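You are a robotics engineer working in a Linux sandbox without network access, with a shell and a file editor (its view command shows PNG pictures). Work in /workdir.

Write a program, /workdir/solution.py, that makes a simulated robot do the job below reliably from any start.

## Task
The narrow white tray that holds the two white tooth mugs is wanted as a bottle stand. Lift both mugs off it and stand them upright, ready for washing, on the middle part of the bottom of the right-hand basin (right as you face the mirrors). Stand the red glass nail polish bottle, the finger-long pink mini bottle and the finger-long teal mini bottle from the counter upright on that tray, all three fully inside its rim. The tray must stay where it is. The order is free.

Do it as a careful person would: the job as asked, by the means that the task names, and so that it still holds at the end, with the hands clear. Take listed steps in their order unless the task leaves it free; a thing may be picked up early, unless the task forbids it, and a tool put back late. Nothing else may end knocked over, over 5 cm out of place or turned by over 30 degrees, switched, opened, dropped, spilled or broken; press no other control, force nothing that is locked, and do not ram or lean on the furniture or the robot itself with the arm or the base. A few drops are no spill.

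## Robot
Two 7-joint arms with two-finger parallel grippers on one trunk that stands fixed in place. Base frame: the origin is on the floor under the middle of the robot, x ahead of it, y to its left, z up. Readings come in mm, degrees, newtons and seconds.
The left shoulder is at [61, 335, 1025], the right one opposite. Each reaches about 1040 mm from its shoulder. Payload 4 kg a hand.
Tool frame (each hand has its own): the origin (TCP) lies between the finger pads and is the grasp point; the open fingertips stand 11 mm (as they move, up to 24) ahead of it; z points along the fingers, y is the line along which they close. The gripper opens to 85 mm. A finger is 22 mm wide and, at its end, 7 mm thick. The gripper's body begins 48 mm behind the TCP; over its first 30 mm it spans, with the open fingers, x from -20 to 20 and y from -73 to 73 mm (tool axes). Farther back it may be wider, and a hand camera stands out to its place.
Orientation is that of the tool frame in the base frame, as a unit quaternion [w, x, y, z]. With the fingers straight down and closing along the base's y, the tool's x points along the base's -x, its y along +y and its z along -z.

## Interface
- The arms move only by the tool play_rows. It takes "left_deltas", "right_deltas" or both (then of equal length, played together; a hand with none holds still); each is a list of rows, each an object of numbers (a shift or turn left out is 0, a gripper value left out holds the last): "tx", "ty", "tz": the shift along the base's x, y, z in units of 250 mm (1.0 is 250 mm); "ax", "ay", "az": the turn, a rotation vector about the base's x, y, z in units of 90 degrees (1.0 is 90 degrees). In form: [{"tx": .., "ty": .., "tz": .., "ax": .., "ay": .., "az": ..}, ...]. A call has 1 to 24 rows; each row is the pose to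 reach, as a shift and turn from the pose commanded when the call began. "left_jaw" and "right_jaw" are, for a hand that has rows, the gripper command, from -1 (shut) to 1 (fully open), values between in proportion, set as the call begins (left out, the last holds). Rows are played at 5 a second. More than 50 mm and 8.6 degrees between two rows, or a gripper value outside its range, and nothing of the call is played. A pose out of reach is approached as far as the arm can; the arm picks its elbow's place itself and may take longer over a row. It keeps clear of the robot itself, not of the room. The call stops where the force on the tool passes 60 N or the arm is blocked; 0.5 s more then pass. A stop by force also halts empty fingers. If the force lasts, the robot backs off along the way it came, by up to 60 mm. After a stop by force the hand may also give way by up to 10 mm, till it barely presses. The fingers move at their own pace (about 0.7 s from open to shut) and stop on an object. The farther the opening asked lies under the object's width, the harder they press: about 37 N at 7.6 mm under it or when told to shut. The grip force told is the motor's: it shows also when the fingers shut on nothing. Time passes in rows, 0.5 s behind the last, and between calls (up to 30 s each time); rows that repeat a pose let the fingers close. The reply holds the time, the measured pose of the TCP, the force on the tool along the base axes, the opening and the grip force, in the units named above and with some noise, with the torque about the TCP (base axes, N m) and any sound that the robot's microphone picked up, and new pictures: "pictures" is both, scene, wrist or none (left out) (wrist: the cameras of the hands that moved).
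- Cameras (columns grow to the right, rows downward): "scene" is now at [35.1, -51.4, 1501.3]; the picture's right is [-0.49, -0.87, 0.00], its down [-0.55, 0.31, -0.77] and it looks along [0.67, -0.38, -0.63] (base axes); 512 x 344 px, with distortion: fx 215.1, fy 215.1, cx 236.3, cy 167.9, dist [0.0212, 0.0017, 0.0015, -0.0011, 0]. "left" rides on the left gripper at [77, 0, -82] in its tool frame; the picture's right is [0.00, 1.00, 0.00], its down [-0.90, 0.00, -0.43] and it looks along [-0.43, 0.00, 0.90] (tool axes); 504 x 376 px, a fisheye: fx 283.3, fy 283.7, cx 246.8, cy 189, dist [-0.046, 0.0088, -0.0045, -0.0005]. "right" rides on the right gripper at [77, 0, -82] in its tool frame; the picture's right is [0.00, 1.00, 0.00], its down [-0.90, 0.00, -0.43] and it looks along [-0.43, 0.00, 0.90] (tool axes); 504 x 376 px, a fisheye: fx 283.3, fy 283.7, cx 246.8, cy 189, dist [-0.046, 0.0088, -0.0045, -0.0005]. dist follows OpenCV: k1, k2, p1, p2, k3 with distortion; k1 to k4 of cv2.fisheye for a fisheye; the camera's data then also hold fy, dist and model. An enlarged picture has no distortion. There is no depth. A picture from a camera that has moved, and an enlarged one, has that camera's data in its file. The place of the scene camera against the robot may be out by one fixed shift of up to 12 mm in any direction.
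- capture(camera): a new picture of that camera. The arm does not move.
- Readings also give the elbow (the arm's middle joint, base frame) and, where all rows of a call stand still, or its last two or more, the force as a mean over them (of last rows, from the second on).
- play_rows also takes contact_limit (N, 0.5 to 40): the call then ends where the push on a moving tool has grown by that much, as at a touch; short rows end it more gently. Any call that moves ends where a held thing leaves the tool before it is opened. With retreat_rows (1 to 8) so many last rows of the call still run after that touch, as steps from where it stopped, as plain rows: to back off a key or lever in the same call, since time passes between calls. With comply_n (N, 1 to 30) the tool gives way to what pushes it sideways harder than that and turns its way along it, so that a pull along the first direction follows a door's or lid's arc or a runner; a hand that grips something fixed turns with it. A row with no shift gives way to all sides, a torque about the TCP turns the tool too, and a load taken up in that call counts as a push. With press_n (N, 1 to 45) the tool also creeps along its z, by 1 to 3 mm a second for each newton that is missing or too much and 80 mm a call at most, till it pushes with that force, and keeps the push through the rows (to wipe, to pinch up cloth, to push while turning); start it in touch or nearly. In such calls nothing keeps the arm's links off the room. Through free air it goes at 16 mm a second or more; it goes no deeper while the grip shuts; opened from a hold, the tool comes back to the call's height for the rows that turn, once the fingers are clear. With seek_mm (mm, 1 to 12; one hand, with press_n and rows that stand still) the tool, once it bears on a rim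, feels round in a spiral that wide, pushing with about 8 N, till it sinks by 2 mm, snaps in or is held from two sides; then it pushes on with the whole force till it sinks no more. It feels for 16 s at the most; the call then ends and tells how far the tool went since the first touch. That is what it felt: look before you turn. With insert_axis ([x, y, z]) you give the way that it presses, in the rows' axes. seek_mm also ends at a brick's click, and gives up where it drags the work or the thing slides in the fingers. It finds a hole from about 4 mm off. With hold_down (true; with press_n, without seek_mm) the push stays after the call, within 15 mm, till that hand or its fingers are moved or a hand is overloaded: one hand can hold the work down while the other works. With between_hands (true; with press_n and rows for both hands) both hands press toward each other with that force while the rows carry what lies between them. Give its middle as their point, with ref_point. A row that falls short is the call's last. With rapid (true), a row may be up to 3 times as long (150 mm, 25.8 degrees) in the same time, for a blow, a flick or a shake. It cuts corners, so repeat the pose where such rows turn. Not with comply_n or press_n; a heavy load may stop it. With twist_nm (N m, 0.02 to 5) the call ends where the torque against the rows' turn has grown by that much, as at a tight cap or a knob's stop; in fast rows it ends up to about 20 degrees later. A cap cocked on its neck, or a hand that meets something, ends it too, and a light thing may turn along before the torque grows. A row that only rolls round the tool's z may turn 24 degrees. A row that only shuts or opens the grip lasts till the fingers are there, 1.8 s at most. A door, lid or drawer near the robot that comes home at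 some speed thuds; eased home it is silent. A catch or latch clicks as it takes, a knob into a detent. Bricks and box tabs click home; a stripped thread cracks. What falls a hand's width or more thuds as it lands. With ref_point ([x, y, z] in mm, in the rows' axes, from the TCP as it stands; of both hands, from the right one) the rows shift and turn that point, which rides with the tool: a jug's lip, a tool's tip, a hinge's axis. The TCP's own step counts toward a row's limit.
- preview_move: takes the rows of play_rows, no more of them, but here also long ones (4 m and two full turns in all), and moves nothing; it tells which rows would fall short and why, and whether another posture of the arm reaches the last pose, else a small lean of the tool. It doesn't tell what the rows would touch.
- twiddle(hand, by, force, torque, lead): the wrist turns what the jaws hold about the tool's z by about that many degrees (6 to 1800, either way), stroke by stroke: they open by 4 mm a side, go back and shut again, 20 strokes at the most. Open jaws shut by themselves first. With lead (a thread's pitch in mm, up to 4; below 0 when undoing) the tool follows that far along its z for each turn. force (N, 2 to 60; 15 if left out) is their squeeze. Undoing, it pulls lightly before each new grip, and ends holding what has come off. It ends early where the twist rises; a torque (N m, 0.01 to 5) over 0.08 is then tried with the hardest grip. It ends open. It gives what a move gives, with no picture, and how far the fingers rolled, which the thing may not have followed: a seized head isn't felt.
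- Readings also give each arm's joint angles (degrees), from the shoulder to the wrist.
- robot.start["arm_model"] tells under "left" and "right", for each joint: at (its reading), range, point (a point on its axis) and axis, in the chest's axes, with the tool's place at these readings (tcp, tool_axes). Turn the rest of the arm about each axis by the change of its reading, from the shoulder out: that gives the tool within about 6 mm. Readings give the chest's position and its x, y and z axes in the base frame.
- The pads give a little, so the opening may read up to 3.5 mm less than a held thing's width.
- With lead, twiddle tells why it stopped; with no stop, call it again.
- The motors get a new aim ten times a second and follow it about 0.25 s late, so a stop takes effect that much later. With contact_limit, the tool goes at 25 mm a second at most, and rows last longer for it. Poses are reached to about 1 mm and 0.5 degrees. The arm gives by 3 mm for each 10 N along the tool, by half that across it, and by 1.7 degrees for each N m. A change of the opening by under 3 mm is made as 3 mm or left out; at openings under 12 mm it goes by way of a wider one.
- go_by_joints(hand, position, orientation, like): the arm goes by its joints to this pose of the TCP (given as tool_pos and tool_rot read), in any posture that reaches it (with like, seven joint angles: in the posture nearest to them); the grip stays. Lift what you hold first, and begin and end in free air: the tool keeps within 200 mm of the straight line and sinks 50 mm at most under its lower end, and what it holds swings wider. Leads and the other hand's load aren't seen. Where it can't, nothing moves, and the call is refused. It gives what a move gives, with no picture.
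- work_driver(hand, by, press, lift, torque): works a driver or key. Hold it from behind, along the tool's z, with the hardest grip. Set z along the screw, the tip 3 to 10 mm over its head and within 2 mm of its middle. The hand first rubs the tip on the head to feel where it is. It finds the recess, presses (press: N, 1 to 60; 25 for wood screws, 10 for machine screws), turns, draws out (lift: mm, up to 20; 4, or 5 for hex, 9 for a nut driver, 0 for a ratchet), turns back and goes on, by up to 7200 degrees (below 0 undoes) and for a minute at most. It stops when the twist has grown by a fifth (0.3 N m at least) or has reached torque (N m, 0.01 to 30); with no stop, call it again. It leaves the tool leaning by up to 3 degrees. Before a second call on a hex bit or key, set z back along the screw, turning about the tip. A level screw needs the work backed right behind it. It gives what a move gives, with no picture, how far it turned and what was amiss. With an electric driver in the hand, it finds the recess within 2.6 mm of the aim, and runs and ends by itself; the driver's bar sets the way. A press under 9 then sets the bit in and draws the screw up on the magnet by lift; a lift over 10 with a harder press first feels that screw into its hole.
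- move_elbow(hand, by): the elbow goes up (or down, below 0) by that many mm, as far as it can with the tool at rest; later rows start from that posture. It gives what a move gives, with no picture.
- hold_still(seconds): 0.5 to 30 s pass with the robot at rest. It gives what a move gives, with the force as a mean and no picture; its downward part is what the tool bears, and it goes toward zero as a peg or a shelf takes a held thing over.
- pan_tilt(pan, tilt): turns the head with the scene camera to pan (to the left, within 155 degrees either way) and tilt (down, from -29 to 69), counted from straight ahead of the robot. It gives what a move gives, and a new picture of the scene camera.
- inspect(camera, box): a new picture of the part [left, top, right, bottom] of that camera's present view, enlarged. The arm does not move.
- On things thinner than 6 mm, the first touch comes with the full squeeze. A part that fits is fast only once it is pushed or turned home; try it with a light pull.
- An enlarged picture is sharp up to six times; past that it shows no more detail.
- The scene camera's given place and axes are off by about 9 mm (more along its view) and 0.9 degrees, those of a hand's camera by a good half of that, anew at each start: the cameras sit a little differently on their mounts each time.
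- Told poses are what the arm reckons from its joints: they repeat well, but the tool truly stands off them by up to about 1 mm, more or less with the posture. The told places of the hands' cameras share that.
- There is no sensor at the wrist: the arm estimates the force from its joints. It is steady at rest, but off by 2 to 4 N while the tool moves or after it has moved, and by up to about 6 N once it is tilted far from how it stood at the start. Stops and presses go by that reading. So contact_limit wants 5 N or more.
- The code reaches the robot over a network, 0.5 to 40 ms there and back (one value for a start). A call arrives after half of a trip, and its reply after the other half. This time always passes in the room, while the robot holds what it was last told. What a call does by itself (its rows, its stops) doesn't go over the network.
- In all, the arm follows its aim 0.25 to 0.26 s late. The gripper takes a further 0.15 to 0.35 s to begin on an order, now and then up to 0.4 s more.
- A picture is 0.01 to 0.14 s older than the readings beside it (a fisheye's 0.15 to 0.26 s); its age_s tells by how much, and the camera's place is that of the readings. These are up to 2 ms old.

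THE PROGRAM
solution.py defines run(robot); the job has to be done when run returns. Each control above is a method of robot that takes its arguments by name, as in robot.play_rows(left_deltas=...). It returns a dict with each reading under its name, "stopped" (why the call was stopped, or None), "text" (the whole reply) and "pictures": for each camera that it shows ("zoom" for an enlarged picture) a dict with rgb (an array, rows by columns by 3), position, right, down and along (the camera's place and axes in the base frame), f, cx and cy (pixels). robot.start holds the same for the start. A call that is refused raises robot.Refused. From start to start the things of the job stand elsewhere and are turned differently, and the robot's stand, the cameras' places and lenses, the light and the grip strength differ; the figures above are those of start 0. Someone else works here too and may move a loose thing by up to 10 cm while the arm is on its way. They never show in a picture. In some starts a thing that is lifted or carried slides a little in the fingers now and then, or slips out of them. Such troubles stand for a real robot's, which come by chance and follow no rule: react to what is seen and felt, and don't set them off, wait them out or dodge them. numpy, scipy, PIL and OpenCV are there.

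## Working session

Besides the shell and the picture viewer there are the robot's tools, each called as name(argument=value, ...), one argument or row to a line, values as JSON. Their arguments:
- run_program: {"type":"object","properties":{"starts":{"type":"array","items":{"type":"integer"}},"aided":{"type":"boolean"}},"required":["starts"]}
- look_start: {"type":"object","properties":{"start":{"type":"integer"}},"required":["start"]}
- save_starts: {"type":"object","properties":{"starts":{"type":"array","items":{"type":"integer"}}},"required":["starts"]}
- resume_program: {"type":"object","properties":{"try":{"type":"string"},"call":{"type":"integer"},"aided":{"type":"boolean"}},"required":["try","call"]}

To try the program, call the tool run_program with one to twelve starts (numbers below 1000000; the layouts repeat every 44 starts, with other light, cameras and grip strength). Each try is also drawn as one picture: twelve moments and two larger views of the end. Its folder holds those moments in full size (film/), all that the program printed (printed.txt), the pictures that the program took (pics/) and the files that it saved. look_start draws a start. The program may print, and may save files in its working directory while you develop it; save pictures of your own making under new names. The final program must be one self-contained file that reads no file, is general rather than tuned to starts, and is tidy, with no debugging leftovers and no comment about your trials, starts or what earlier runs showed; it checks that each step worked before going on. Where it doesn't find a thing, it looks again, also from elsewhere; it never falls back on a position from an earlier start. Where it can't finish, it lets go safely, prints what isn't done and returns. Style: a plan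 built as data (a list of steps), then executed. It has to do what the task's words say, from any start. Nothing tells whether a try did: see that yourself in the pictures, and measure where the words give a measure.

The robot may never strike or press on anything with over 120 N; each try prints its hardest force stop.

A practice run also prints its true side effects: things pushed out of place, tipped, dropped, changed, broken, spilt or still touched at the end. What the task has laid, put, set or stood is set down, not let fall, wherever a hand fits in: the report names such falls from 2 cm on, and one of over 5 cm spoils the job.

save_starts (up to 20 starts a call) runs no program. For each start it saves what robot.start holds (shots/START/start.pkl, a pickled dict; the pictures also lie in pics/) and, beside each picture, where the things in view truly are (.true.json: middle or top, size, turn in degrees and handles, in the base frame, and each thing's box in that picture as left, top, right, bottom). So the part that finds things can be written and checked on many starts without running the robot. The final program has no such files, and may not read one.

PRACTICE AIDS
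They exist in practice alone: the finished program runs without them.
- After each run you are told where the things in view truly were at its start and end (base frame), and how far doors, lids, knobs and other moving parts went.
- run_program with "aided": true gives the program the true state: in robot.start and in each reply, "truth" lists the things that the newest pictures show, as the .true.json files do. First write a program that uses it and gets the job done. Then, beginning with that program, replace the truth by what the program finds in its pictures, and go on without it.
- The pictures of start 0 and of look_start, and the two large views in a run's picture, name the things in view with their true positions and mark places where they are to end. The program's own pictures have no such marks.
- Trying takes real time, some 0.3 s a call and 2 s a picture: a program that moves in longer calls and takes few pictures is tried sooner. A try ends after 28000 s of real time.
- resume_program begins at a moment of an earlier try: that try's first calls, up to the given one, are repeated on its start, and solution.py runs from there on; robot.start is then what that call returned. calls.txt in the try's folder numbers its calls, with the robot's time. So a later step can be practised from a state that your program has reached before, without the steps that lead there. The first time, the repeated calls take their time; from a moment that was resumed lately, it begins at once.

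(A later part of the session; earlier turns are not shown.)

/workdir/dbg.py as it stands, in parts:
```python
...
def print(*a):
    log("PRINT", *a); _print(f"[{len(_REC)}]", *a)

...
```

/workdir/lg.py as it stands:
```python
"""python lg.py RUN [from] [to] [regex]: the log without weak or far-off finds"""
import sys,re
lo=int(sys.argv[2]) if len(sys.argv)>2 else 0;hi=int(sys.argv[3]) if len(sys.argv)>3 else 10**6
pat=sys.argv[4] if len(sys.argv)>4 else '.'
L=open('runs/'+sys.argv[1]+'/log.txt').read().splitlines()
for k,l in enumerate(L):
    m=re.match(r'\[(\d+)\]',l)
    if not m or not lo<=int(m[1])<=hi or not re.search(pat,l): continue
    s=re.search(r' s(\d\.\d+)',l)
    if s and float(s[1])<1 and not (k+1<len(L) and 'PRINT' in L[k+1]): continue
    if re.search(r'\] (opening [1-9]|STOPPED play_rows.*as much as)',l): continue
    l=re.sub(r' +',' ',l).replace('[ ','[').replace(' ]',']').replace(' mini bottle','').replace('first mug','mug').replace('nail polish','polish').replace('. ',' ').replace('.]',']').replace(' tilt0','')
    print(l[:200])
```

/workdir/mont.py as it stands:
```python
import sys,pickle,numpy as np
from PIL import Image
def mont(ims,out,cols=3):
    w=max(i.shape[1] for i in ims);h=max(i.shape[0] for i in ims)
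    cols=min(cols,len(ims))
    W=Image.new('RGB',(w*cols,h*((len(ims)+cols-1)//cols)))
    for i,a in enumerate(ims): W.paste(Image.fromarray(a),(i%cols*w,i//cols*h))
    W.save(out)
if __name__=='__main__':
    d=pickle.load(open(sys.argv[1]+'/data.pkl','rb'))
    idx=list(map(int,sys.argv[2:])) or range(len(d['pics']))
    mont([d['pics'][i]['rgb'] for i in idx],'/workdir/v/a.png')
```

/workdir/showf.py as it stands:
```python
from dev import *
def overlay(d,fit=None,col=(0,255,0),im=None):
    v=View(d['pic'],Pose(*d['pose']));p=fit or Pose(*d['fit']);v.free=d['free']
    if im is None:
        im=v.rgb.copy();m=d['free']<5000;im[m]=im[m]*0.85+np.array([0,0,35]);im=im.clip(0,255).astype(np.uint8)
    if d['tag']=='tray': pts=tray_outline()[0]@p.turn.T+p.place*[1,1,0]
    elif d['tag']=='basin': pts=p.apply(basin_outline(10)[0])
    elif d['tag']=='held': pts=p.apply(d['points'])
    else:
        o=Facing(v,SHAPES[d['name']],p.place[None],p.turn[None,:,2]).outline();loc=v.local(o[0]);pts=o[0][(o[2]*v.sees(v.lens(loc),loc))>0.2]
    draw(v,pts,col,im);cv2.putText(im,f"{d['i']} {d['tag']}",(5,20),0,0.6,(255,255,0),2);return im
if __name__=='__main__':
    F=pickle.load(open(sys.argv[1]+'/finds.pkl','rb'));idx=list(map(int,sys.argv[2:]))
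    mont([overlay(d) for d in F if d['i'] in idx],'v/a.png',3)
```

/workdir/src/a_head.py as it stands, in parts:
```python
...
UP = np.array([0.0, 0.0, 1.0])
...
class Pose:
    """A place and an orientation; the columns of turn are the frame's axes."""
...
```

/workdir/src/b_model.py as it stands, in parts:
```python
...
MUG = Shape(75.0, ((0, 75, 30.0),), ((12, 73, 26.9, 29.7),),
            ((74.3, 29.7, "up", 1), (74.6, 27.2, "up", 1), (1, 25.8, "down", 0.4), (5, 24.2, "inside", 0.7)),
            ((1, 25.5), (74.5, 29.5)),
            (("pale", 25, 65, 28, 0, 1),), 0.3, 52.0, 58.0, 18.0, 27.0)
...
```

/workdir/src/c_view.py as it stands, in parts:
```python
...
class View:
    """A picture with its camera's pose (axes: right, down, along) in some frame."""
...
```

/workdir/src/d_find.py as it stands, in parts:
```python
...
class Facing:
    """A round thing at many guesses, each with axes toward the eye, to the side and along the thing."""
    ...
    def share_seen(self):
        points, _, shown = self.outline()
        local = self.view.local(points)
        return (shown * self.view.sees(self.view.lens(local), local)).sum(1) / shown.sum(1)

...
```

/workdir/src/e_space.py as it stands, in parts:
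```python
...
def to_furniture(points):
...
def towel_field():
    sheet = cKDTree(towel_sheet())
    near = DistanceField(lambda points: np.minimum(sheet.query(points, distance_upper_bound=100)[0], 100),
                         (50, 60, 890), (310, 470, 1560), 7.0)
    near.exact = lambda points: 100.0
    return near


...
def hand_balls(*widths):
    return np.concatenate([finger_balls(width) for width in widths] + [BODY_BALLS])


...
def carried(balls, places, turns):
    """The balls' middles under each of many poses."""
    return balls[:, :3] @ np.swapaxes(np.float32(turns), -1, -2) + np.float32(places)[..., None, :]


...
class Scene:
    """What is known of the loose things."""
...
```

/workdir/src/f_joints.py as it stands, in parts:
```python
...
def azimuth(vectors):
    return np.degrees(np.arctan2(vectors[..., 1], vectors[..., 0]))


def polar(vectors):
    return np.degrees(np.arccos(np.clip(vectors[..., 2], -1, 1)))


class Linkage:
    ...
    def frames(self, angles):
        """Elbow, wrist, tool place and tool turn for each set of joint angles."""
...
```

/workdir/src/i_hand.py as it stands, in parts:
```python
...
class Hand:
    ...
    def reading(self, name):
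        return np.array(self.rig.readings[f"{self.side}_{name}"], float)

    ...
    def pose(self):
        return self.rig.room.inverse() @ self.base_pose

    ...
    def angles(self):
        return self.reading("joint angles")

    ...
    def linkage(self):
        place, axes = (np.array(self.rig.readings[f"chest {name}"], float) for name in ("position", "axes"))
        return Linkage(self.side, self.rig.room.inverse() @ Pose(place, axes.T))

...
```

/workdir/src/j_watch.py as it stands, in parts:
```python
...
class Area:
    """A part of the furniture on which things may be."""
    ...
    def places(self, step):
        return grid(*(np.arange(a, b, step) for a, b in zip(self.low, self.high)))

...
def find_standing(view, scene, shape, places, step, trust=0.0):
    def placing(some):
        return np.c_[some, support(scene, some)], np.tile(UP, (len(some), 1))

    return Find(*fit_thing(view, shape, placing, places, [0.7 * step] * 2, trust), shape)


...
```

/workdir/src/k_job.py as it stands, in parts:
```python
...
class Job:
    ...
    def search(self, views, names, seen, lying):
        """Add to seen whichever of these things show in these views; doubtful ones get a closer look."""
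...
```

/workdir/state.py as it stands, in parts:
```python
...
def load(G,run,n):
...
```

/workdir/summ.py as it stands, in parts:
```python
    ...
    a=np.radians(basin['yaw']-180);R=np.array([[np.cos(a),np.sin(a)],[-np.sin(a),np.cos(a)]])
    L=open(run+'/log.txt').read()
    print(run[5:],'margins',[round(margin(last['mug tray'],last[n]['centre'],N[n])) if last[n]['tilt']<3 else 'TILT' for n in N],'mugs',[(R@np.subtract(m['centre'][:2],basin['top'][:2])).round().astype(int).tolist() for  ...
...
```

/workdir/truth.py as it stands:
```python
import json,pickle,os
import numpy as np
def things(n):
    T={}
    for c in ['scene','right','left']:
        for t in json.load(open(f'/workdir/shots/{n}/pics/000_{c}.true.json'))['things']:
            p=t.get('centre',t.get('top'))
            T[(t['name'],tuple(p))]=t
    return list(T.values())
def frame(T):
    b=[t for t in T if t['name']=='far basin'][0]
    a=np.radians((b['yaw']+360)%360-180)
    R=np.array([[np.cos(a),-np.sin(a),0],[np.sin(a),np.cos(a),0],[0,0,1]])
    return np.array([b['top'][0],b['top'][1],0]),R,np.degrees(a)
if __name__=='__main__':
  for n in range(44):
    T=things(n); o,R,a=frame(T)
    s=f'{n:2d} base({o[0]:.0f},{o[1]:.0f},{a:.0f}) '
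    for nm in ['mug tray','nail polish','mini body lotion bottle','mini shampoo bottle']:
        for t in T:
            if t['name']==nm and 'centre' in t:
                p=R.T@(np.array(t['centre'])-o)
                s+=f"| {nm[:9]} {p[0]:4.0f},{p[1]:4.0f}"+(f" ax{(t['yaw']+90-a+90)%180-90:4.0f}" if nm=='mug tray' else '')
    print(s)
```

```bash
cd /workdir && export OMP_NUM_THREADS=1 OPENBLAS_NUM_THREADS=1 && python summ.py 021; python lg.py 021_start32 40 125
```

```text
021_start24 margins [10, 10, 9] mugs [[28, -106], [14, 105]] ['174:nail polish moved 154'] slides []
021_start29 margins [7, 12, 7] mugs [[-28, -43], [26, -108]] [] slides []
021_start30 margins [9, 21, 10] mugs [[-21, -43], [36, -108]] [] slides []
021_start31 margins [10, 11, 10] mugs [[31, -110], [-25, -49]] [] slides [('77', '-4.3 -1.5  5.2'), ('82', '-4.2 -1.6  4.9'), ('87', '-4.4 -1.4  4.6')]
021_start32 margins [9, 11, 13] mugs [[27, -112], [18, 101]] ['67:mug tray moved 9'] slides [('94', '6.1 0.7 4.4'), ('96', '6.  0.6 4.4'), ('98', '6.1 0.7 4.4')]
021_start33 margins [9, 8, 12] mugs [[36, -107], [-21, -45]] [] slides [('201', '-11.    0.5   7.4'), ('204', '-10.6   0.2   7.7'), ('209', '-10.8   0.9   7.4')]
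021_start34 margins [10, 7, 9] mugs [[31, -108], [-22, -45]] [] slides [('148', '-4.2  0.9  4.2'), ('153', '-6.4  0.1  6.1')]
021_start35 margins [9, 11, 15] mugs [[31, -110], [-26, -47]] [] slides []
[42] held mug n306 shift [0 0 0] swivel 0.0 q0 0.52 w11.8 TRUE shift [0 -0.7 -0.3] tilt 1 (est 0.3)
[42] LEAVE mug [30 -108 827] left sur4 t36u h-77 c2.6 at[5.6 -108.7 896.9] empty[-9, 37, 53, -18, 74, 105] loaded[0, 0, 60, 0, 0, 130]
[45] glide stopped in row 12 (left h [-0.6 0.5 6] F [-1.7 1.7 -0.7] [-51 54 -70 107 -111 -29 -13]
[50] stand mug [28.8 -108.5 827] e0.66 c0.93 s1.83 ERR [0 -0.2 0.5]
[50] route left 0.9s [[-20.0, -150.0, 1150.0], [-20.0, 0.0, 1050.0], [107.0, 149.0, 1032.0]]
[53] TAKE second mug left sur2 t46u h40 c6.6 at[232.4 178.8 967.3] empty[-36, -30, 45, -126, -30, 65] loaded[0, 0, 22, -120, -36, 60]
[56] stand mug [254.3 202 929] e0.44 c0.93 s1.23 ERR [17.4 13 -0.5]
[56] in sight 0.71 score 1.23 blended ERR [17.4 13 -0.5]
[56] route left 1.7s None
[57] TAKE second mug left sur4 t36o h37 c17.9 at[236.2 218.4 999.8] empty[-31, -23, 53, -121, -23, 73] loaded[0, 0, 22, -122, -26, 72]
[60] stand mug [237.4 188.3 929] e0.43 c0.89 s1.19 ERR [0.5 -0.8 -0.5]
[60] in sight 0.00 score 1.19 blended ERR [0.5 -0.8 -0.5]
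[63] in sight 0.00 score 0.93 blended ERR [0.5 -0.5 -0.5]
[65] opening 0.00 -> 14.80 F [0.5 0.7 -0.4] [235.8 218.5 999.8]
[67] imprint 277 TRUE shift [2.3 -2 0.8] tilt 0
[71] held second mug n277 shift [0 0 0] swivel 0.0 q0 0.47 w14.8 TRUE shift [2.9 -1.9 1] tilt 0 (est 0.3)
[75] held second mug n277 shift [0 0 0] swivel 0.0 q0 0.32 w14.8 TRUE shift [3.1 -2.4 0.8] tilt 2 (est 1.7)
[76] stand mug [28 -107.6 827] e0.42 c0.61 s1.18 ERR [-0.8 0.7 0.5]
[78] glide stopped in row 2 (left ha [21.2 14.3 71.3] F [-4.5 21.8 22.9] [-73 44 -94 111 63 41 -32]
[78] PRINT the left hand fell short: stopped in row 2 (left hand): the force on the tool changed by as much as was asked; the commanded pose now lies on the row's line, as far along as the tool got
[81] held second mug n277 shift [0 0 0] swivel 0.0 q0 0.32 w14.8 TRUE shift [3.2 -3 0.7] tilt 2 (est 1.6)
[84] held second mug n277 shift [0 0 0] swivel 0.0 q0 0.42 w14.8 TRUE shift [3.4 -3 0.1] tilt 1 (est 0.5)
[86] glide stopped in row 3 (left ha [10.7 4.2 41.6] F [0.2 12 13.2] [-92 45 -93 117 50 35 -8]
[86] PRINT the left hand fell short: stopped in row 3 (left hand): the force on the tool changed by as much as was asked; the commanded pose now lies on the row's line, as far along as the tool got
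[88] glide it was held back by 4 mm [-3 -1.7 -6.2] F [-1.3 8.2 8.2] [-91 44 -97 113 45 43 -5]
[90] held second mug n277 shift [0 0 0] swivel 0.0 q0 0.38 w14.4 TRUE shift [3.1 -2.1 -0.2] tilt 1 (est 0.3)
[92] glide it was held back by 7 mm [-7.6 -2.6 -10.1] F [-1.8 1 -2.1] [-100 41 -97 116 46 40 -10]
[92] PRINT the left hand fell short: it was held back by 7 mm
[94] held second mug n277 shift [3.6 0 -4.5] swivel -5.3 q0 0.18 w8.9 TRUE shift [6.1 0.7 4.4] tilt 11 (est 5.9)
[94] PRINT the second mug can't be set down there as it is held
[96] held second mug n277 shift [3.3 0 -4.7] swivel -6.0 q0 0.19 w8.9 TRUE shift [6 0.6 4.4] tilt 11 (est 6.6)
[96] PRINT the second mug can't be set down there as it is held
[98] held second mug n277 shift [3.4 0 -4.6] swivel -5.7 q0 0.19 w8.9 TRUE shift [6.1 0.7 4.4] tilt 11 (est 6.3)
[98] PRINT the second mug can't be set down there as it is held
[100] held second mug n277 shift [3.8 0 -4.3] swivel -5.0 q0 0.18 w8.9 TRUE shift [6.1 0.7 4.4] tilt 11 (est 5.5)
[100] PRINT the second mug can't be set down there as it is held
[102] held second mug n277 shift [3.8 0 -4.4] swivel -5.1 q0 0.19 w8.9 TRUE shift [6.1 0.7 4.4] tilt 11 (est 5.7)
[102] PRINT the second mug can't be set down there as it is held
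[104] glide stopped in row 24 (left h [0.3 -0.1 88] F [-1.6 1.6 0.6] [-86 39 -68 127 67 14 -25]
[111] stand mug [28.9 -105.6 827] e0.70 c0.93 s1.95 ERR [0.2 2.7 0.5]
[111] stand mug [17.5 106 827] e0.76 c0.83 s2.11 ERR [-0.2 1.5 0.5]
[118] stand polish [72.4 -467.7 813] e0.69 c0.76 s1.72 ERR [0.2 1.6 0]
[118] stand polish [72.6 -467.7 813] e0.69 c0.77 s1.73 ERR [0.4 1.6 0]
[118] stand pink [-71.9 -332.1 813] e0.61 c0.82 s1.64 ERR [1.4 2.7 0]
[118] stand teal [-39 -477.8 813] e0.62 c0.57 s1.45 ERR [1.2 1.6 0]
[118] stand teal [-39.2 -477.8 813] e0.63 c0.55 s1.45 ERR [1 1.6 0]
[118] SURVEY 16s {'first ': [29.0, -107.0, 827.0, 0], 'second': [18.0, 106.0, 827.0, 0], 'nail p': [73.0, -468.0, 813.0, 0], 'pink m': [-72.0, -332.0, 813.0, 0], 'teal m': [-39.0, -478.0, 813.0, 0]}
[118] PLAN 8s [('nail p', 43.0, -7.0), ('pink m', -46.0, -10.0), ('teal m', 0.0, 10.0)]
[123] tray [244.8 160.9 929] 86.57 0.68 ERR [1.3 -0.6 0] yaw 0.1
[125] TAKE polish left sur0 t54o h-50 c1.0 at[72.6 -467.7 878] empty[-34, 40, 38, -34, 40, 118] loaded[0, 0, 60, 0, 0, 130]
```

View /workdir/runs/021_start32/film.png

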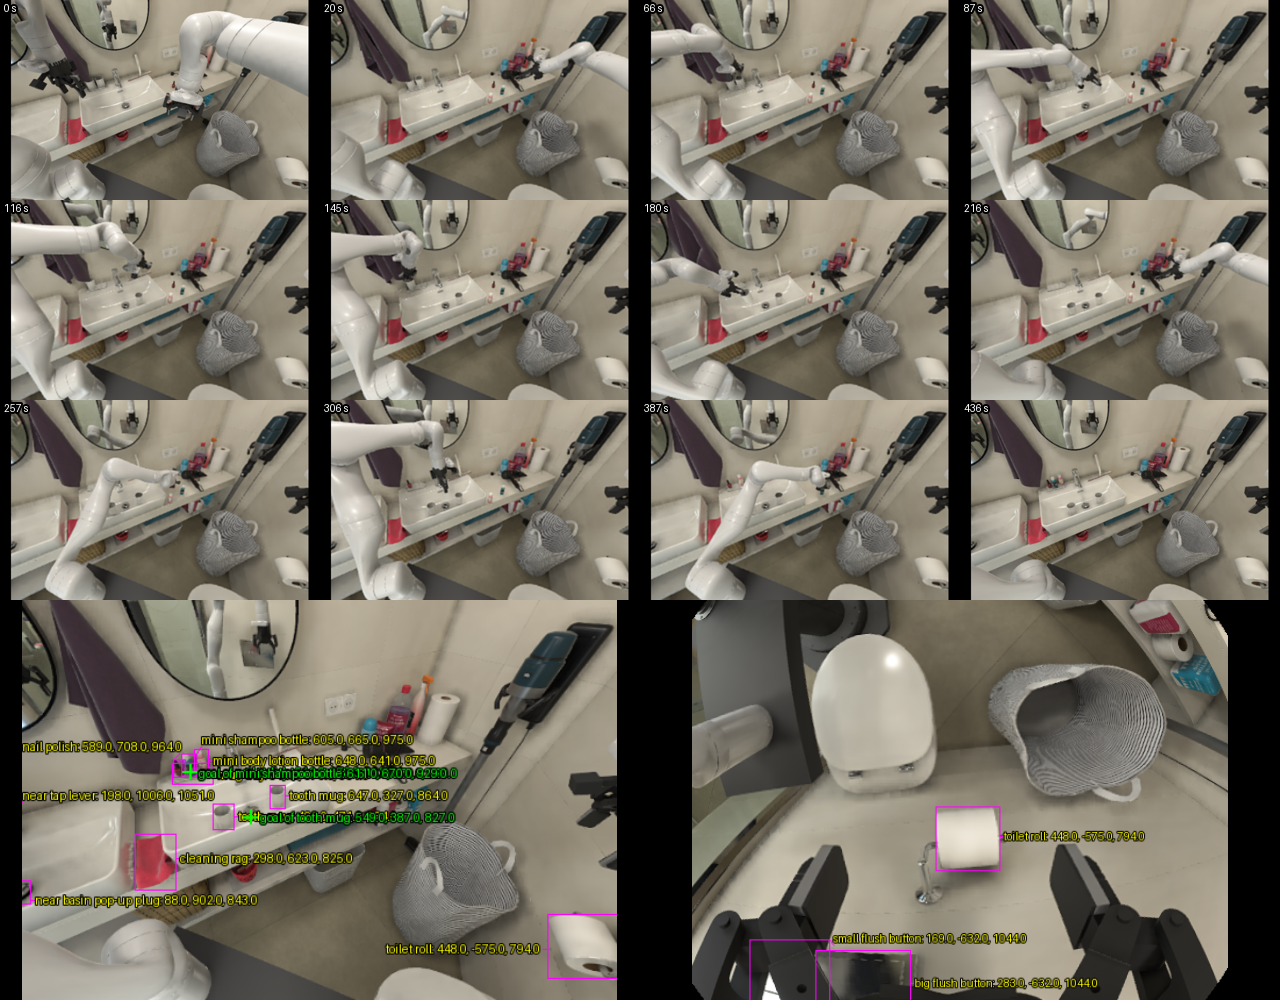

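```bash
cd /workdir && export OMP_NUM_THREADS=1 OPENBLAS_NUM_THREADS=1 && cat holds.py sf.py state.py | head -90; python holds.py runs/021_start32 2>&1 | tail -3; python sf.py 021_start32:56,60,63; python lg.py 021_start32 0 42
```

```text
"""python holds.py RUN...: replay; dump finds.pkl and holds.pkl (in-hand pictures with truth)"""
import sys,types,pickle,os,numpy as np
from replay import Fake,End
for run in sys.argv[1:]:
    if os.path.exists(run+'/holds.pkl'): continue
    m=types.ModuleType('sol');sys.modules['sol']=m;G=m.__dict__
    exec(compile(open(run+'/solution.py').read(),'sol','exec'),G);G['_ECHO']=True;G['_print']=lambda *a:None
    H=[];old=G['Hand'].view_load
    def look(s):
        v=old(s);L=s.load;half=G['UP']*L.shape.height/2
        if L.imprint is None: H.append(dict(run=run[5:],name=L.name,held=(L.grip.held.place,L.grip.held.turn),sur=L.grip.surcharge,views=[]))
        p,t=G['_true'](L.name,(s.pose@L.grip.held).apply(half))
        H[-1]['views'].append(dict(i=len(G['_REC']),pic=v.picture,pose=(v.pose.place,v.pose.turn),free=v.free.astype(np.float16),tool=(s.pose.place,s.pose.turn),width=s.width,true=None if t is None else s.pose.inverse().apply(p),t=t,room=G['_JOB'].rig.room.turn))
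        return v
    G['Hand'].view_load=look
    try: G['run'](Fake(run,10**6))
    except End: pass
    pickle.dump(H,open(run+'/holds.pkl','wb'));out=[]
    for i,tag,pic,pose,free,f,truth,room in G['_DRAW']:
        d=dict(i=i,tag=tag,pic=pic,pose=(pose.place,pose.turn),free=free,truth=truth,room=(room.place,room.turn))
        if tag=='held': d.update(name=tag,points=f[0],fit=(f[1].place,f[1].turn))
        elif hasattr(f,'shape'): d.update(name=G['_name'](f.shape),fit=(f.pose.place,f.pose.turn),e=f.edges,c=f.colours)
        else: d.update(name=tag,fit=(f.place,f.turn))
        out.append(d)
    pickle.dump(out,open(run+'/finds.pkl','wb'))
"""python sf.py RUN:i,j[:name] ...: overlays of the fit (green) and the truth (red)"""
from showf import *
TN={"first mug":"tooth mug","nail polish":"nail polish","pink mini bottle":"mini body lotion bottle","teal mini bottle":"mini shampoo bottle"}
ims=[]
for a in sys.argv[1:]:
    run,ii,*name=a.split(':');ii=list(map(int,ii.split(',')))
    for d in pickle.load(open('runs/'+run+'/finds.pkl','rb')):
        if d['i'] in ii and (not name or d['name'].startswith(name[0])):
            im=overlay(d)
            if d['tag']=='stand':
                ts=[Pose(*d['room']).inverse().apply(t['centre']) for t in d['truth'] if t['name']==TN[d['name']]]
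                if ts:
                    t=min(ts,key=lambda p:np.linalg.norm(p[:2]-d['fit'][0][:2]));overlay(d,flat_pose(t[0],t[1],z=d['fit'][0][2]),(255,0,0),im)
            ims.append(im)
mont(ims,'v/a.png',3)
"""python state.py RUN N: replay up to call N and dump the job's state; load(RUN,N) rebuilds it with the current source"""
import sys,types,pickle,os,numpy as np
def dump(run,n):
    from replay import Fake,End
    m=types.ModuleType('sol');sys.modules['sol']=m;G=m.__dict__
    exec(compile(open('runs/'+run+'/solution.py').read(),'sol','exec'),G);G['_ECHO']=True;G['_print']=lambda *a:None
    try: G['run'](Fake('runs/'+run,n))
    except End: pass
    J=G['_JOB'];P=lambda p:None if p is None else (p.place,p.turn)
    loads={s:(h.load.name,P(h.load.grip.held),h.load.grip.width,h.load.grip.play,h.load.grip.surcharge,P(h.load.origin)) for s,h in J.hands.items() if h.load}
    pickle.dump(dict(things={k:P(p) for k,p in J.scene.things.items()},tray=P(J.scene.tray),fail=[P(p) for p in J.scene.failures],room=P(J.rig.room),
        readings=J.rig.readings,cams={s:P(h.camera) for s,h in J.hands.items()},loads=loads),open(f'runs/{run}/state{n}.pkl','wb'))
def load(G,run,n):
    f=f'runs/{run}/state{n}.pkl'
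    if not os.path.exists(f): dump(run,n)
    d=pickle.load(open(f,'rb'));P=lambda p:None if p is None else G['Pose'](*p)
    J=G['Job'].__new__(G['Job']);J.rig=G['Rig'].__new__(G['Rig']);J.rig.readings=d['readings'];J.rig.room=P(d['room']);J.hands={}
    for s in ('left','right'):
        h=J.hands[s]=G['Hand'].__new__(G['Hand']);h.rig,h.side,h.load,h.parked,h.way_out,h.camera=J.rig,s,None,False,[],P(d['cams'][s])
        if s in d['loads']: l=d['loads'][s];h.load=G['Load'](l[0],G['Grip'](P(l[1]),*l[2:5]),P(l[5]))
    J.scene=G['Scene']({k:P(p) for k,p in d['things'].items()},P(d['tray']),[P(p) for p in d['fail']]);return J
if __name__=='__main__': dump(sys.argv[1],int(sys.argv[2]))
[0] camera [2 -5.2 -2.9]
[0] camera [3 4.3 2.2]
[0] vanity [546.7 389.5 0] 46.17 0.56
[4] refit [-1.2 -6.5 0] -1.66 1.03
[4] room [550.6 384.1 0] 44.51 TRUE at [0.9 3.2 827] yaw -135.0
[9] stand mug [234.5 117.7 929] e0.80 c0.83 s2.23 ERR [0.6 -4.2 -0.5]
[9] stand mug [234.9 117.7 929] e0.80 c0.83 s2.22 ERR [0.9 -4.1 -0.5]
[9] stand mug [239 184.4 929] e0.64 c0.83 s1.78 ERR [2.1 -4.7 -0.5]
[9] tray [233.9 151.6 929] 87.86 0.55 ERR [-1.9 -4.9 0] yaw 0.4
[15] stand polish [72.9 -467.9 813] e0.65 c0.72 s1.64 ERR [0.8 1.4 0]
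[15] stand polish [72.5 -468 813] e0.65 c0.75 s1.65 ERR [0.3 1.3 0]
[15] stand polish [72.8 -468 813] e0.68 c0.73 s1.68 ERR [0.6 1.3 0]
[15] stand pink [-71.4 -331.8 813] e0.61 c0.78 s1.61 ERR [1.9 3 0]
[15] stand teal [-39 -477.8 813] e0.66 c0.53 s1.49 ERR [1.2 1.7 0]
[15] stand teal [-38.7 -477.8 813] e0.61 c0.55 s1.42 ERR [1.5 1.7 0]
[15] SURVEY 16s {'first ': [235.0, 118.0, 929.0, 0], 'second': [239.0, 184.0, 929.0, 0], 'nail p': [73.0, -468.0, 813.0, 0], 'pink m': [-71.0, -332.0, 813.0, 0], 'teal m': [-39.0, -478.0, 813.0, 0]}
[15] PLAN 49s [('first ', 30.0, -108.0), ('second', -26.0, -45.0), ('nail p', 43.0, -7.0), ('pink m', -46.0, -10.0), ('teal m', 0.0, 10.0)]
[16] route left 6.3s None
[16] route left 4.7s None
[16] route left 2.5s [[-150.0, 150.0, 1050.0], [-20.0, 0.0, 1050.0], [150.0, 118.0, 1105.0]]
[19] TAKE mug left sur4 t36u h-17 c5.1 at[223.2 96.1 999.8] empty[-37, 11, 53, -73, 22, 105] loaded[0, 0, 22, -122, -26, 72]
[21] stand mug [237.9 188.7 929] e0.58 c0.93 s1.62 ERR [1 -0.3 -0.5]
[23] stand mug [235.5 122.3 929] e0.68 c0.93 s1.89 ERR [1.6 0.5 -0.5]
[26] stand mug [235.5 121.7 929] e0.66 c0.93 s1.82 ERR [1.6 -0.1 -0.5]
[28] opening 0.00 -> 11.80 F [-1.9 1.8 0] [223.9 100.9 998.9]
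[30] imprint 306 TRUE shift [-0.3 -0.6 -0.4] tilt 1
[34] held mug n306 shift [0 0 0] swivel 0.0 q0 0.54 w11.8 TRUE shift [-0.1 0 -0.1] tilt 1 (est 0.2)
[38] held mug n306 shift [0 0 0] swivel 0.0 q0 0.45 w11.8 TRUE shift [-0.3 -0.4 -0.5] tilt 1 (est 0.1)
[42] held mug n306 shift [0 0 0] swivel 0.0 q0 0.52 w11.8 TRUE shift [0 -0.7 -0.3] tilt 1 (est 0.3)
[42] LEAVE mug [30 -108 827] left sur4 t36u h-77 c2.6 at[5.6 -108.7 896.9] empty[-9, 37, 53, -18, 74, 105] loaded[0, 0, 60, 0, 0, 130]
```

View /workdir/v/a.png

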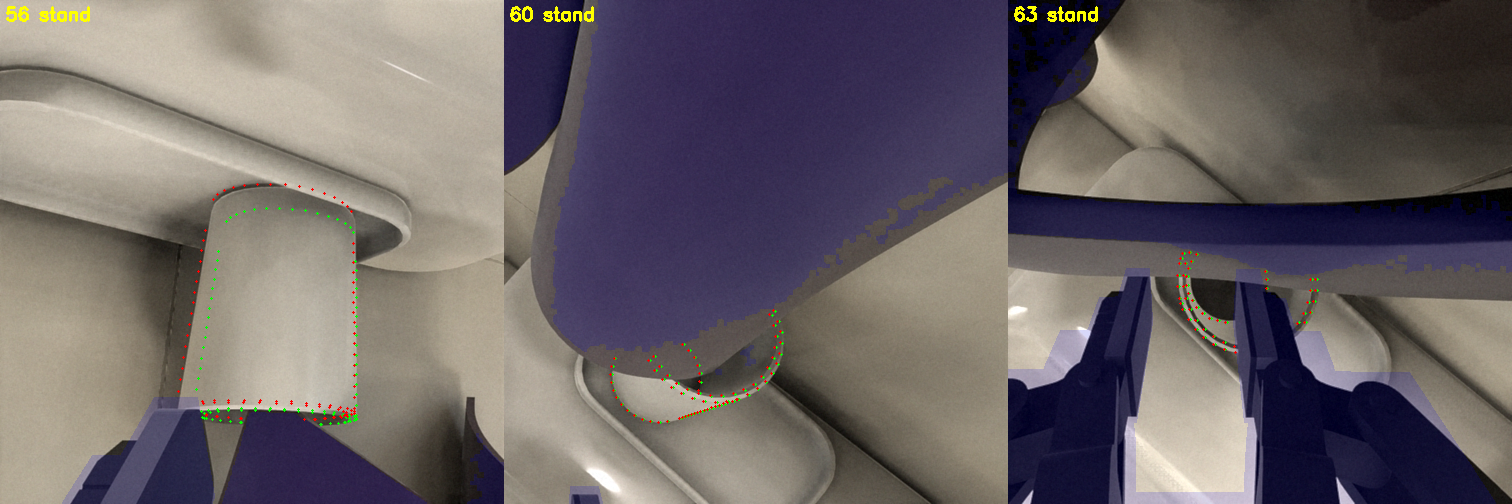

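```bash
cd /workdir && export OMP_NUM_THREADS=1 OPENBLAS_NUM_THREADS=1 && grep -H "in sight" runs/02*/log.txt | sed 's/runs\///; s/\/log.txt//' | awk '{print}' | python -c "
import sys,re
for l in sys.stdin:
    m=re.search(r'ERR \[(.*?)\]',l)
    if m:
        e=[float(x) for x in m.group(1).split()]
        if (e[0]**2+e[1]**2)**.5>4.5: print(l.strip()[:130])
"; cat regress2.py; cat far2.py | head -40
```

```text
021_start24:[120]    in sight 0.00 score 0.08 blended ERR [-16.7 -14.4   0. ] tilt0
021_start24:[120]    in sight 0.00 score 0.21 blended ERR [ 28.9 -32.4   0. ] tilt0
021_start24:[211]    in sight 0.24 score 1.41 blended ERR [5.5 7.1 0. ] tilt88
021_start29:[227]    in sight 0.23 score 0.81 blended ERR [2.7 5.  0. ] tilt0
021_start29:[247]    in sight 1.00 score 2.16 blended ERR [3.4 3.1 0.5] tilt0
021_start29:[247]    in sight 0.62 score 1.43 blended ERR [0.7 4.6 0. ] tilt0
021_start29:[247]    in sight 1.00 score 1.79 blended ERR [2.8 4.7 0. ] tilt0
021_start29:[247]    in sight 1.00 score 1.83 blended ERR [2.8 4.7 0. ] tilt0
021_start31:[105]    in sight 0.00 score 0.29 blended ERR [ 23.4 -67.    0. ] tilt0
021_start32:[56]    in sight 0.71 score 1.23 blended ERR [17.4 13.  -0.5] tilt0
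021_start32:[127]    in sight 0.00 score 0.31 blended ERR [35.7 34.   0. ] tilt0
021_start33:[128]    in sight 0.00 score 0.11 blended ERR [-22.9  -4.1   0. ] tilt0
021_start33:[155]    in sight 0.00 score 0.10 blended ERR [ 4.4 15.7  0. ] tilt0
021_start34:[20]    in sight 0.59 score 1.11 blended ERR [ 4.6 -3.1 -0.5] tilt0
021_start34:[22]    in sight 0.72 score 1.67 blended ERR [ 4.6 -2.9 -0.5] tilt0
021_start34:[94]    in sight 0.00 score 0.19 blended ERR [24.6 -1.2  0. ] tilt0
021_start35:[93]    in sight 0.00 score 0.17 blended ERR [-11.5 -18.2   0. ] tilt0
"""refit the recorded close finds near the truth, with the towel masked anew"""
from dev import *
TN={"first mug":"tooth mug","nail polish":"nail polish","pink mini bottle":"mini body lotion bottle","teal mini bottle":"mini shampoo bottle"}
rng=np.random.default_rng(0);n=0
for run in sys.argv[1:]:
    for d in pickle.load(open(run+'/finds.pkl','rb')):
        if d['tag']!='stand': continue
        sh=SHAPES[d['name']];room=Pose(*d['room']).inverse();v=View(d['pic'],Pose(*d['pose']));v.free=np.where(towel_mask(v),0,d['free']);fit=d['fit'][0]
        ts=[room.apply(t['centre']) for t in d['truth'] if t['name']==TN[d['name']] and t.get('tilt',0)<10]
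        if not ts: continue
        t=min(ts,key=lambda p:np.linalg.norm(p[:2]-fit[:2]));dist=np.linalg.norm(v.pose.place-fit)
        if dist>300 or np.linalg.norm(t[:2]-fit[:2])>55 or (d['free']==0).mean()>0 and False: continue
        c=t[:2]+rng.normal(0,3,2);n+=1
        f=find_standing(v,Scene(),sh,c+Area((-24,-24),(24,24)).places(2.5),2.5,0.6)
        p=np.r_[c,f.pose.place[2]];sight=Facing(v,sh,p[None],UP[None]).share_seen()[0]
        e=np.linalg.norm(f.pose.place[:2]-t[:2])
        if e>4 or f.score<1.1:
            print(run[5:],d['i'],d['name'][:6],f'd{dist:.0f} err{e:.1f} e{f.edges:.2f} c{f.colours:.2f} s{f.score:.2f} sight{sight:.2f} (was e{d["e"]:.2f} c{d["c"]:.2f})',f.pose.place.round())
print(n)
import glob,pickle,numpy as np
R=sum((pickle.load(open(f,'rb')) for f in sorted(glob.glob('runs/*/far.pkl'))),[])
for n in ('firs','nail','pink','teal'):
    for k in ('true','false','flie'):
        s=np.array([r[7] for r in R if r[0]==k and r[3]==n]);print(n,k,len(s),np.percentile(s,[0,5,25,50,75,95,100]).round(2))
for r in R:
    if (r[0]=='true' and (r[4]>9 or r[7]<1.05)) or (r[0]!='true' and r[7]>1.0): print(*r[:4],f'err{r[4]:.0f} e{r[5]:.2f} c{r[6]:.2f} s{r[7]:.2f}',r[8].round())
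```

```bash
cd /workdir && export OMP_NUM_THREADS=1 OPENBLAS_NUM_THREADS=1 && cat > t1.py <<'E'
from dev import *
import state
start,rec=pickle.load(open('runs/021_start32/rec.pkl','rb'))
J=state.load(globals(),'021_start32',77)
h=J.hands['left']
for i in list(range(72,93)):
    n,k,r=rec[i-1]
    if isinstance(r,str) or 'left_tool_pos' not in r: print(i,n);continue
    J.rig.readings.update(r);p=h.pose
    balls=hand_balls(h.width);pts=carried(balls,p.place,p.turn);g=to_furniture(pts)-balls[:,3];tw=(towel_field()(pts)-balls[:,3])
    el,wr,_,_=h.linkage.frames(h.angles[None]);arm=np.float32(np.linspace(el[0],wr[0],8))
    ga=to_furniture(arm)-55;ta=towel_field()(arm)-55
    z=p.turn[:,2]
    print(i,n,p.place,f"t{polar(-z):.0f} h{azimuth(z):.0f}",'F',J.rig.room.turn.T@h.reading('ft_force'),'T',h.reading('torque'),'hand',round(float(g.min())),balls[g.argmin()],pts[g.argmin()].round(),'arm',round(float(ga.min())),'wrist',wr[0].round(),'elbow',el[0].round(),'towel',round(float(tw.min())),round(float(ta.min())))
E
python t1.py
```

```text
72 go_by_joints [  49.8  137.4 1030.6] t36 h12 F [3.6 1.8 1.1] T [-0.2 -0.  -0. ] hand 86 [ 0.  10.9 21.   3.5] [  65.  130. 1014.] arm 235 wrist [-115.   94. 1276.] elbow [-230.  352. 1412.] towel 52 45
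73 go_by_joints [   3.6  -21.6 1039.9] t38 h-62 F [13.3 20.6 22.4] T [-0.5 -0.9  0. ] hand 61 [ -7.5 -10.9  21.    3.5] [  16.  -22. 1018.] arm 191 wrist [ -71.  138. 1276.] elbow [-125.  444. 1323.] towel 52 45
74 hold_still [   3.9  -22.3 1040. ] t38 h-62 F [12.8 20.7 22.2] T [-0.6 -0.9  0. ] hand 61 [ -7.5 -10.9  21.    3.5] [  16.  -23. 1018.] arm 191 wrist [ -71.  137. 1276.] elbow [-125.  444. 1323.] towel 52 45
75 inspect
76 capture
77 play_rows [  14.1  -15.4 1029.1] t39 h-59 F [12.8 18.4 22.6] T [-0.4 -0.7 -0.1] hand 46 [ -7.5 -10.9  21.    3.5] [  27.  -16. 1008.] arm 191 wrist [ -71.  146. 1261.] elbow [-133.  447. 1328.] towel 52 45
78 hold_still [  14.4  -15.5 1029. ] t39 h-59 F [12.1 18.7 22.9] T [-0.4 -0.7 -0.1] hand 45 [ -7.5 -10.9  21.    3.5] [  27.  -16. 1008.] arm 191 wrist [ -71.  146. 1260.] elbow [-133.  447. 1328.] towel 52 45
79 play_rows [   4.7  -21.7 1039.8] t38 h-62 F [14.1 20.2 22.6] T [-0.6 -0.6  0.1] hand 60 [ -7.5 -10.9  21.    3.5] [  17.  -22. 1018.] arm 190 wrist [ -70.  138. 1276.] elbow [-128.  443. 1326.] towel 52 45
80 hold_still [   4.2  -22.  1039.8] t38 h-62 F [13.6 19.7 22.3] T [-0.5 -0.6  0.1] hand 61 [ -7.5 -10.9  21.    3.5] [  16.  -23. 1018.] arm 190 wrist [ -70.  138. 1276.] elbow [-127.  443. 1325.] towel 52 45
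81 inspect
82 go_by_joints [  11.8   80.8 1031.4] t37 h-64 F [4.5 5.6 7.1] T [-0.2 -0.3 -0. ] hand 83 [  7.5 -10.9  21.    3.5] [  30.   70. 1018.] arm 174 wrist [ -54.  243. 1271.] elbow [-189.  522. 1325.] towel 52 45
83 hold_still [  11.8   81.  1031.4] t37 h-63 F [4.5 5.6 7. ] T [-0.2 -0.3 -0. ] hand 83 [  7.5 -10.9  21.    3.5] [  30.   70. 1019.] arm 174 wrist [ -54.  243. 1271.] elbow [-188.  522. 1325.] towel 52 45
84 inspect
85 play_rows [ 20.1  84.3 999.2] t38 h-62 F [ 9.2  8.2 13.3] T [-0.4 -0.2 -0.2] hand 73 [  7.5 -10.7  21.    3.5] [ 39.  73. 987.] arm 175 wrist [ -55.  252. 1233.] elbow [-187.  523. 1323.] towel 52 45
86 hold_still [ 19.9  84.4 999.3] t38 h-62 F [ 8.6  8.4 13.2] T [-0.3 -0.3 -0.1] hand 74 [  7.5 -10.7  21.    3.5] [ 38.  73. 987.] arm 176 wrist [ -56.  252. 1233.] elbow [-187.  523. 1324.] towel 52 45
87 play_rows [  10.1   80.1 1028.2] t36 h-64 F [4.7 7.4 6.4] T [-0.4 -0.4 -0.1] hand 82 [  7.5 -10.7  21.    3.5] [  28.   69. 1015.] arm 173 wrist [ -53.  241. 1270.] elbow [-189.  519. 1328.] towel 52 45
88 play_rows [   8.8   79.3 1025.2] t36 h-64 F [4.8 6.8 8.2] T [-0.2 -0.5  0.2] hand 81 [  7.5 -10.7  21.    3.5] [  27.   68. 1012.] arm 175 wrist [ -55.  240. 1266.] elbow [-189.  518. 1328.] towel 52 45
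89 hold_still [   8.8   79.4 1025.2] t36 h-64 F [5.  6.8 8. ] T [-0.2 -0.5  0.2] hand 81 [  7.5 -10.7  21.    3.5] [  27.   68. 1012.] arm 175 wrist [ -55.  240. 1266.] elbow [-189.  518. 1328.] towel 52 45
90 inspect
91 play_rows [  27.4  131.8 1022.5] t36 h-53 F [-0.4  2.3 -3.1] T [-0.1 -0.4 -0.3] hand 102 [ 7.5 -7.9 21.   3.5] [  45.  123. 1009.] arm 183 wrist [ -63.  276. 1266.] elbow [-228.  533. 1340.] towel 52 45
92 play_rows [  23.6  130.6 1017.6] t36 h-53 F [-0.6  2.  -2.1] T [ 0.1 -0.3 -0. ] hand 103 [ -5.   30.1 -26.5   9. ] [ -11.  127. 1037.] arm 187 wrist [ -67.  275. 1261.] elbow [-230.  532. 1342.] towel 52 45
```

```bash
cd /workdir && export OMP_NUM_THREADS=1 OPENBLAS_NUM_THREADS=1 && cat > t1.py <<'E'
from showf import *
start,rec=pickle.load(open('runs/021_start32/rec.pkl','rb'))
ims=[]
for i in (67,71,76,84,94,96):
    p=list(rec[i-1][2]['pictures'].values())[0];im=np.ascontiguousarray(p['rgb']).astype(np.uint8);cv2.putText(im,str(i),(5,20),0,.7,(255,255,0),2);ims.append(im)
mont(ims,'v/a.png',3)
for d in pickle.load(open('runs/021_start32/finds.pkl','rb')):
    if d['i'] in (56,60,63):
        v=View(d['pic'],Pose(*d['pose']));v.free=d['free']
        for c in ((236.9,189.0),(254.3,202)):
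            f=find_standing(v,Scene(),MUG,np.array(c)+Area((-3,-3),(3.1,3.1)).places(1.5),1.5,0.6)
            print(d['i'],c,f.pose.place,round(f.edges,2),round(f.colours,2),Facing(v,MUG,f.pose.place[None],UP[None]).share_seen())
E
python t1.py
cat > t2.py <<'E'
import pickle,glob,numpy as np
out=[]
for f in sorted(glob.glob('runs/0[12]*/rec.pkl')):
    if f<'runs/016': continue
    s,rec=pickle.load(open(f,'rb'));m=[]
    for i,(n,k,r) in enumerate(rec):
        if n=='go_by_joints' and not isinstance(r,str): m.append((np.linalg.norm(r[k['hand']+'_ft_force']),i+1))
    out.append((max(m),f))
for o in sorted(out)[-8:]: print(o)
E
python t2.py
```

```text
56 (236.9, 189.0) [236.82 189.95 929.  ] 0.37 0.93 [0.78]
56 (254.3, 202) [254.41 202.1  929.  ] 0.44 0.93 [0.82]
60 (236.9, 189.0) [237.36 188.3  929.  ] 0.43 0.89 [0.54]
60 (254.3, 202) [253.04 199.51 929.  ] 0.16 0.76 [0.35]
63 (236.9, 189.0) [237.53 188.61 929.  ] 0.34 0.6 [0.46]
63 (254.3, 202) [259.58 202.1  929.  ] 0.06 0.6 [0.57]
((np.float64(5.942221806698232), 91), 'runs/018_start10/rec.pkl')
((np.float64(6.088513775955509), 114), 'runs/017_start9/rec.pkl')
((np.float64(6.250599971202765), 109), 'runs/020_start23/rec.pkl')
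((np.float64(6.853466276272176), 339), 'runs/021_start24/rec.pkl')
((np.float64(6.949100661236676), 220), 'runs/018_start9/rec.pkl')
((np.float64(7.029224708315989), 206), 'runs/017_start7/rec.pkl')
((np.float64(14.634206503941373), 127), 'runs/017_start13/rec.pkl')
((np.float64(33.20783040187961), 73), 'runs/021_start32/rec.pkl')
```

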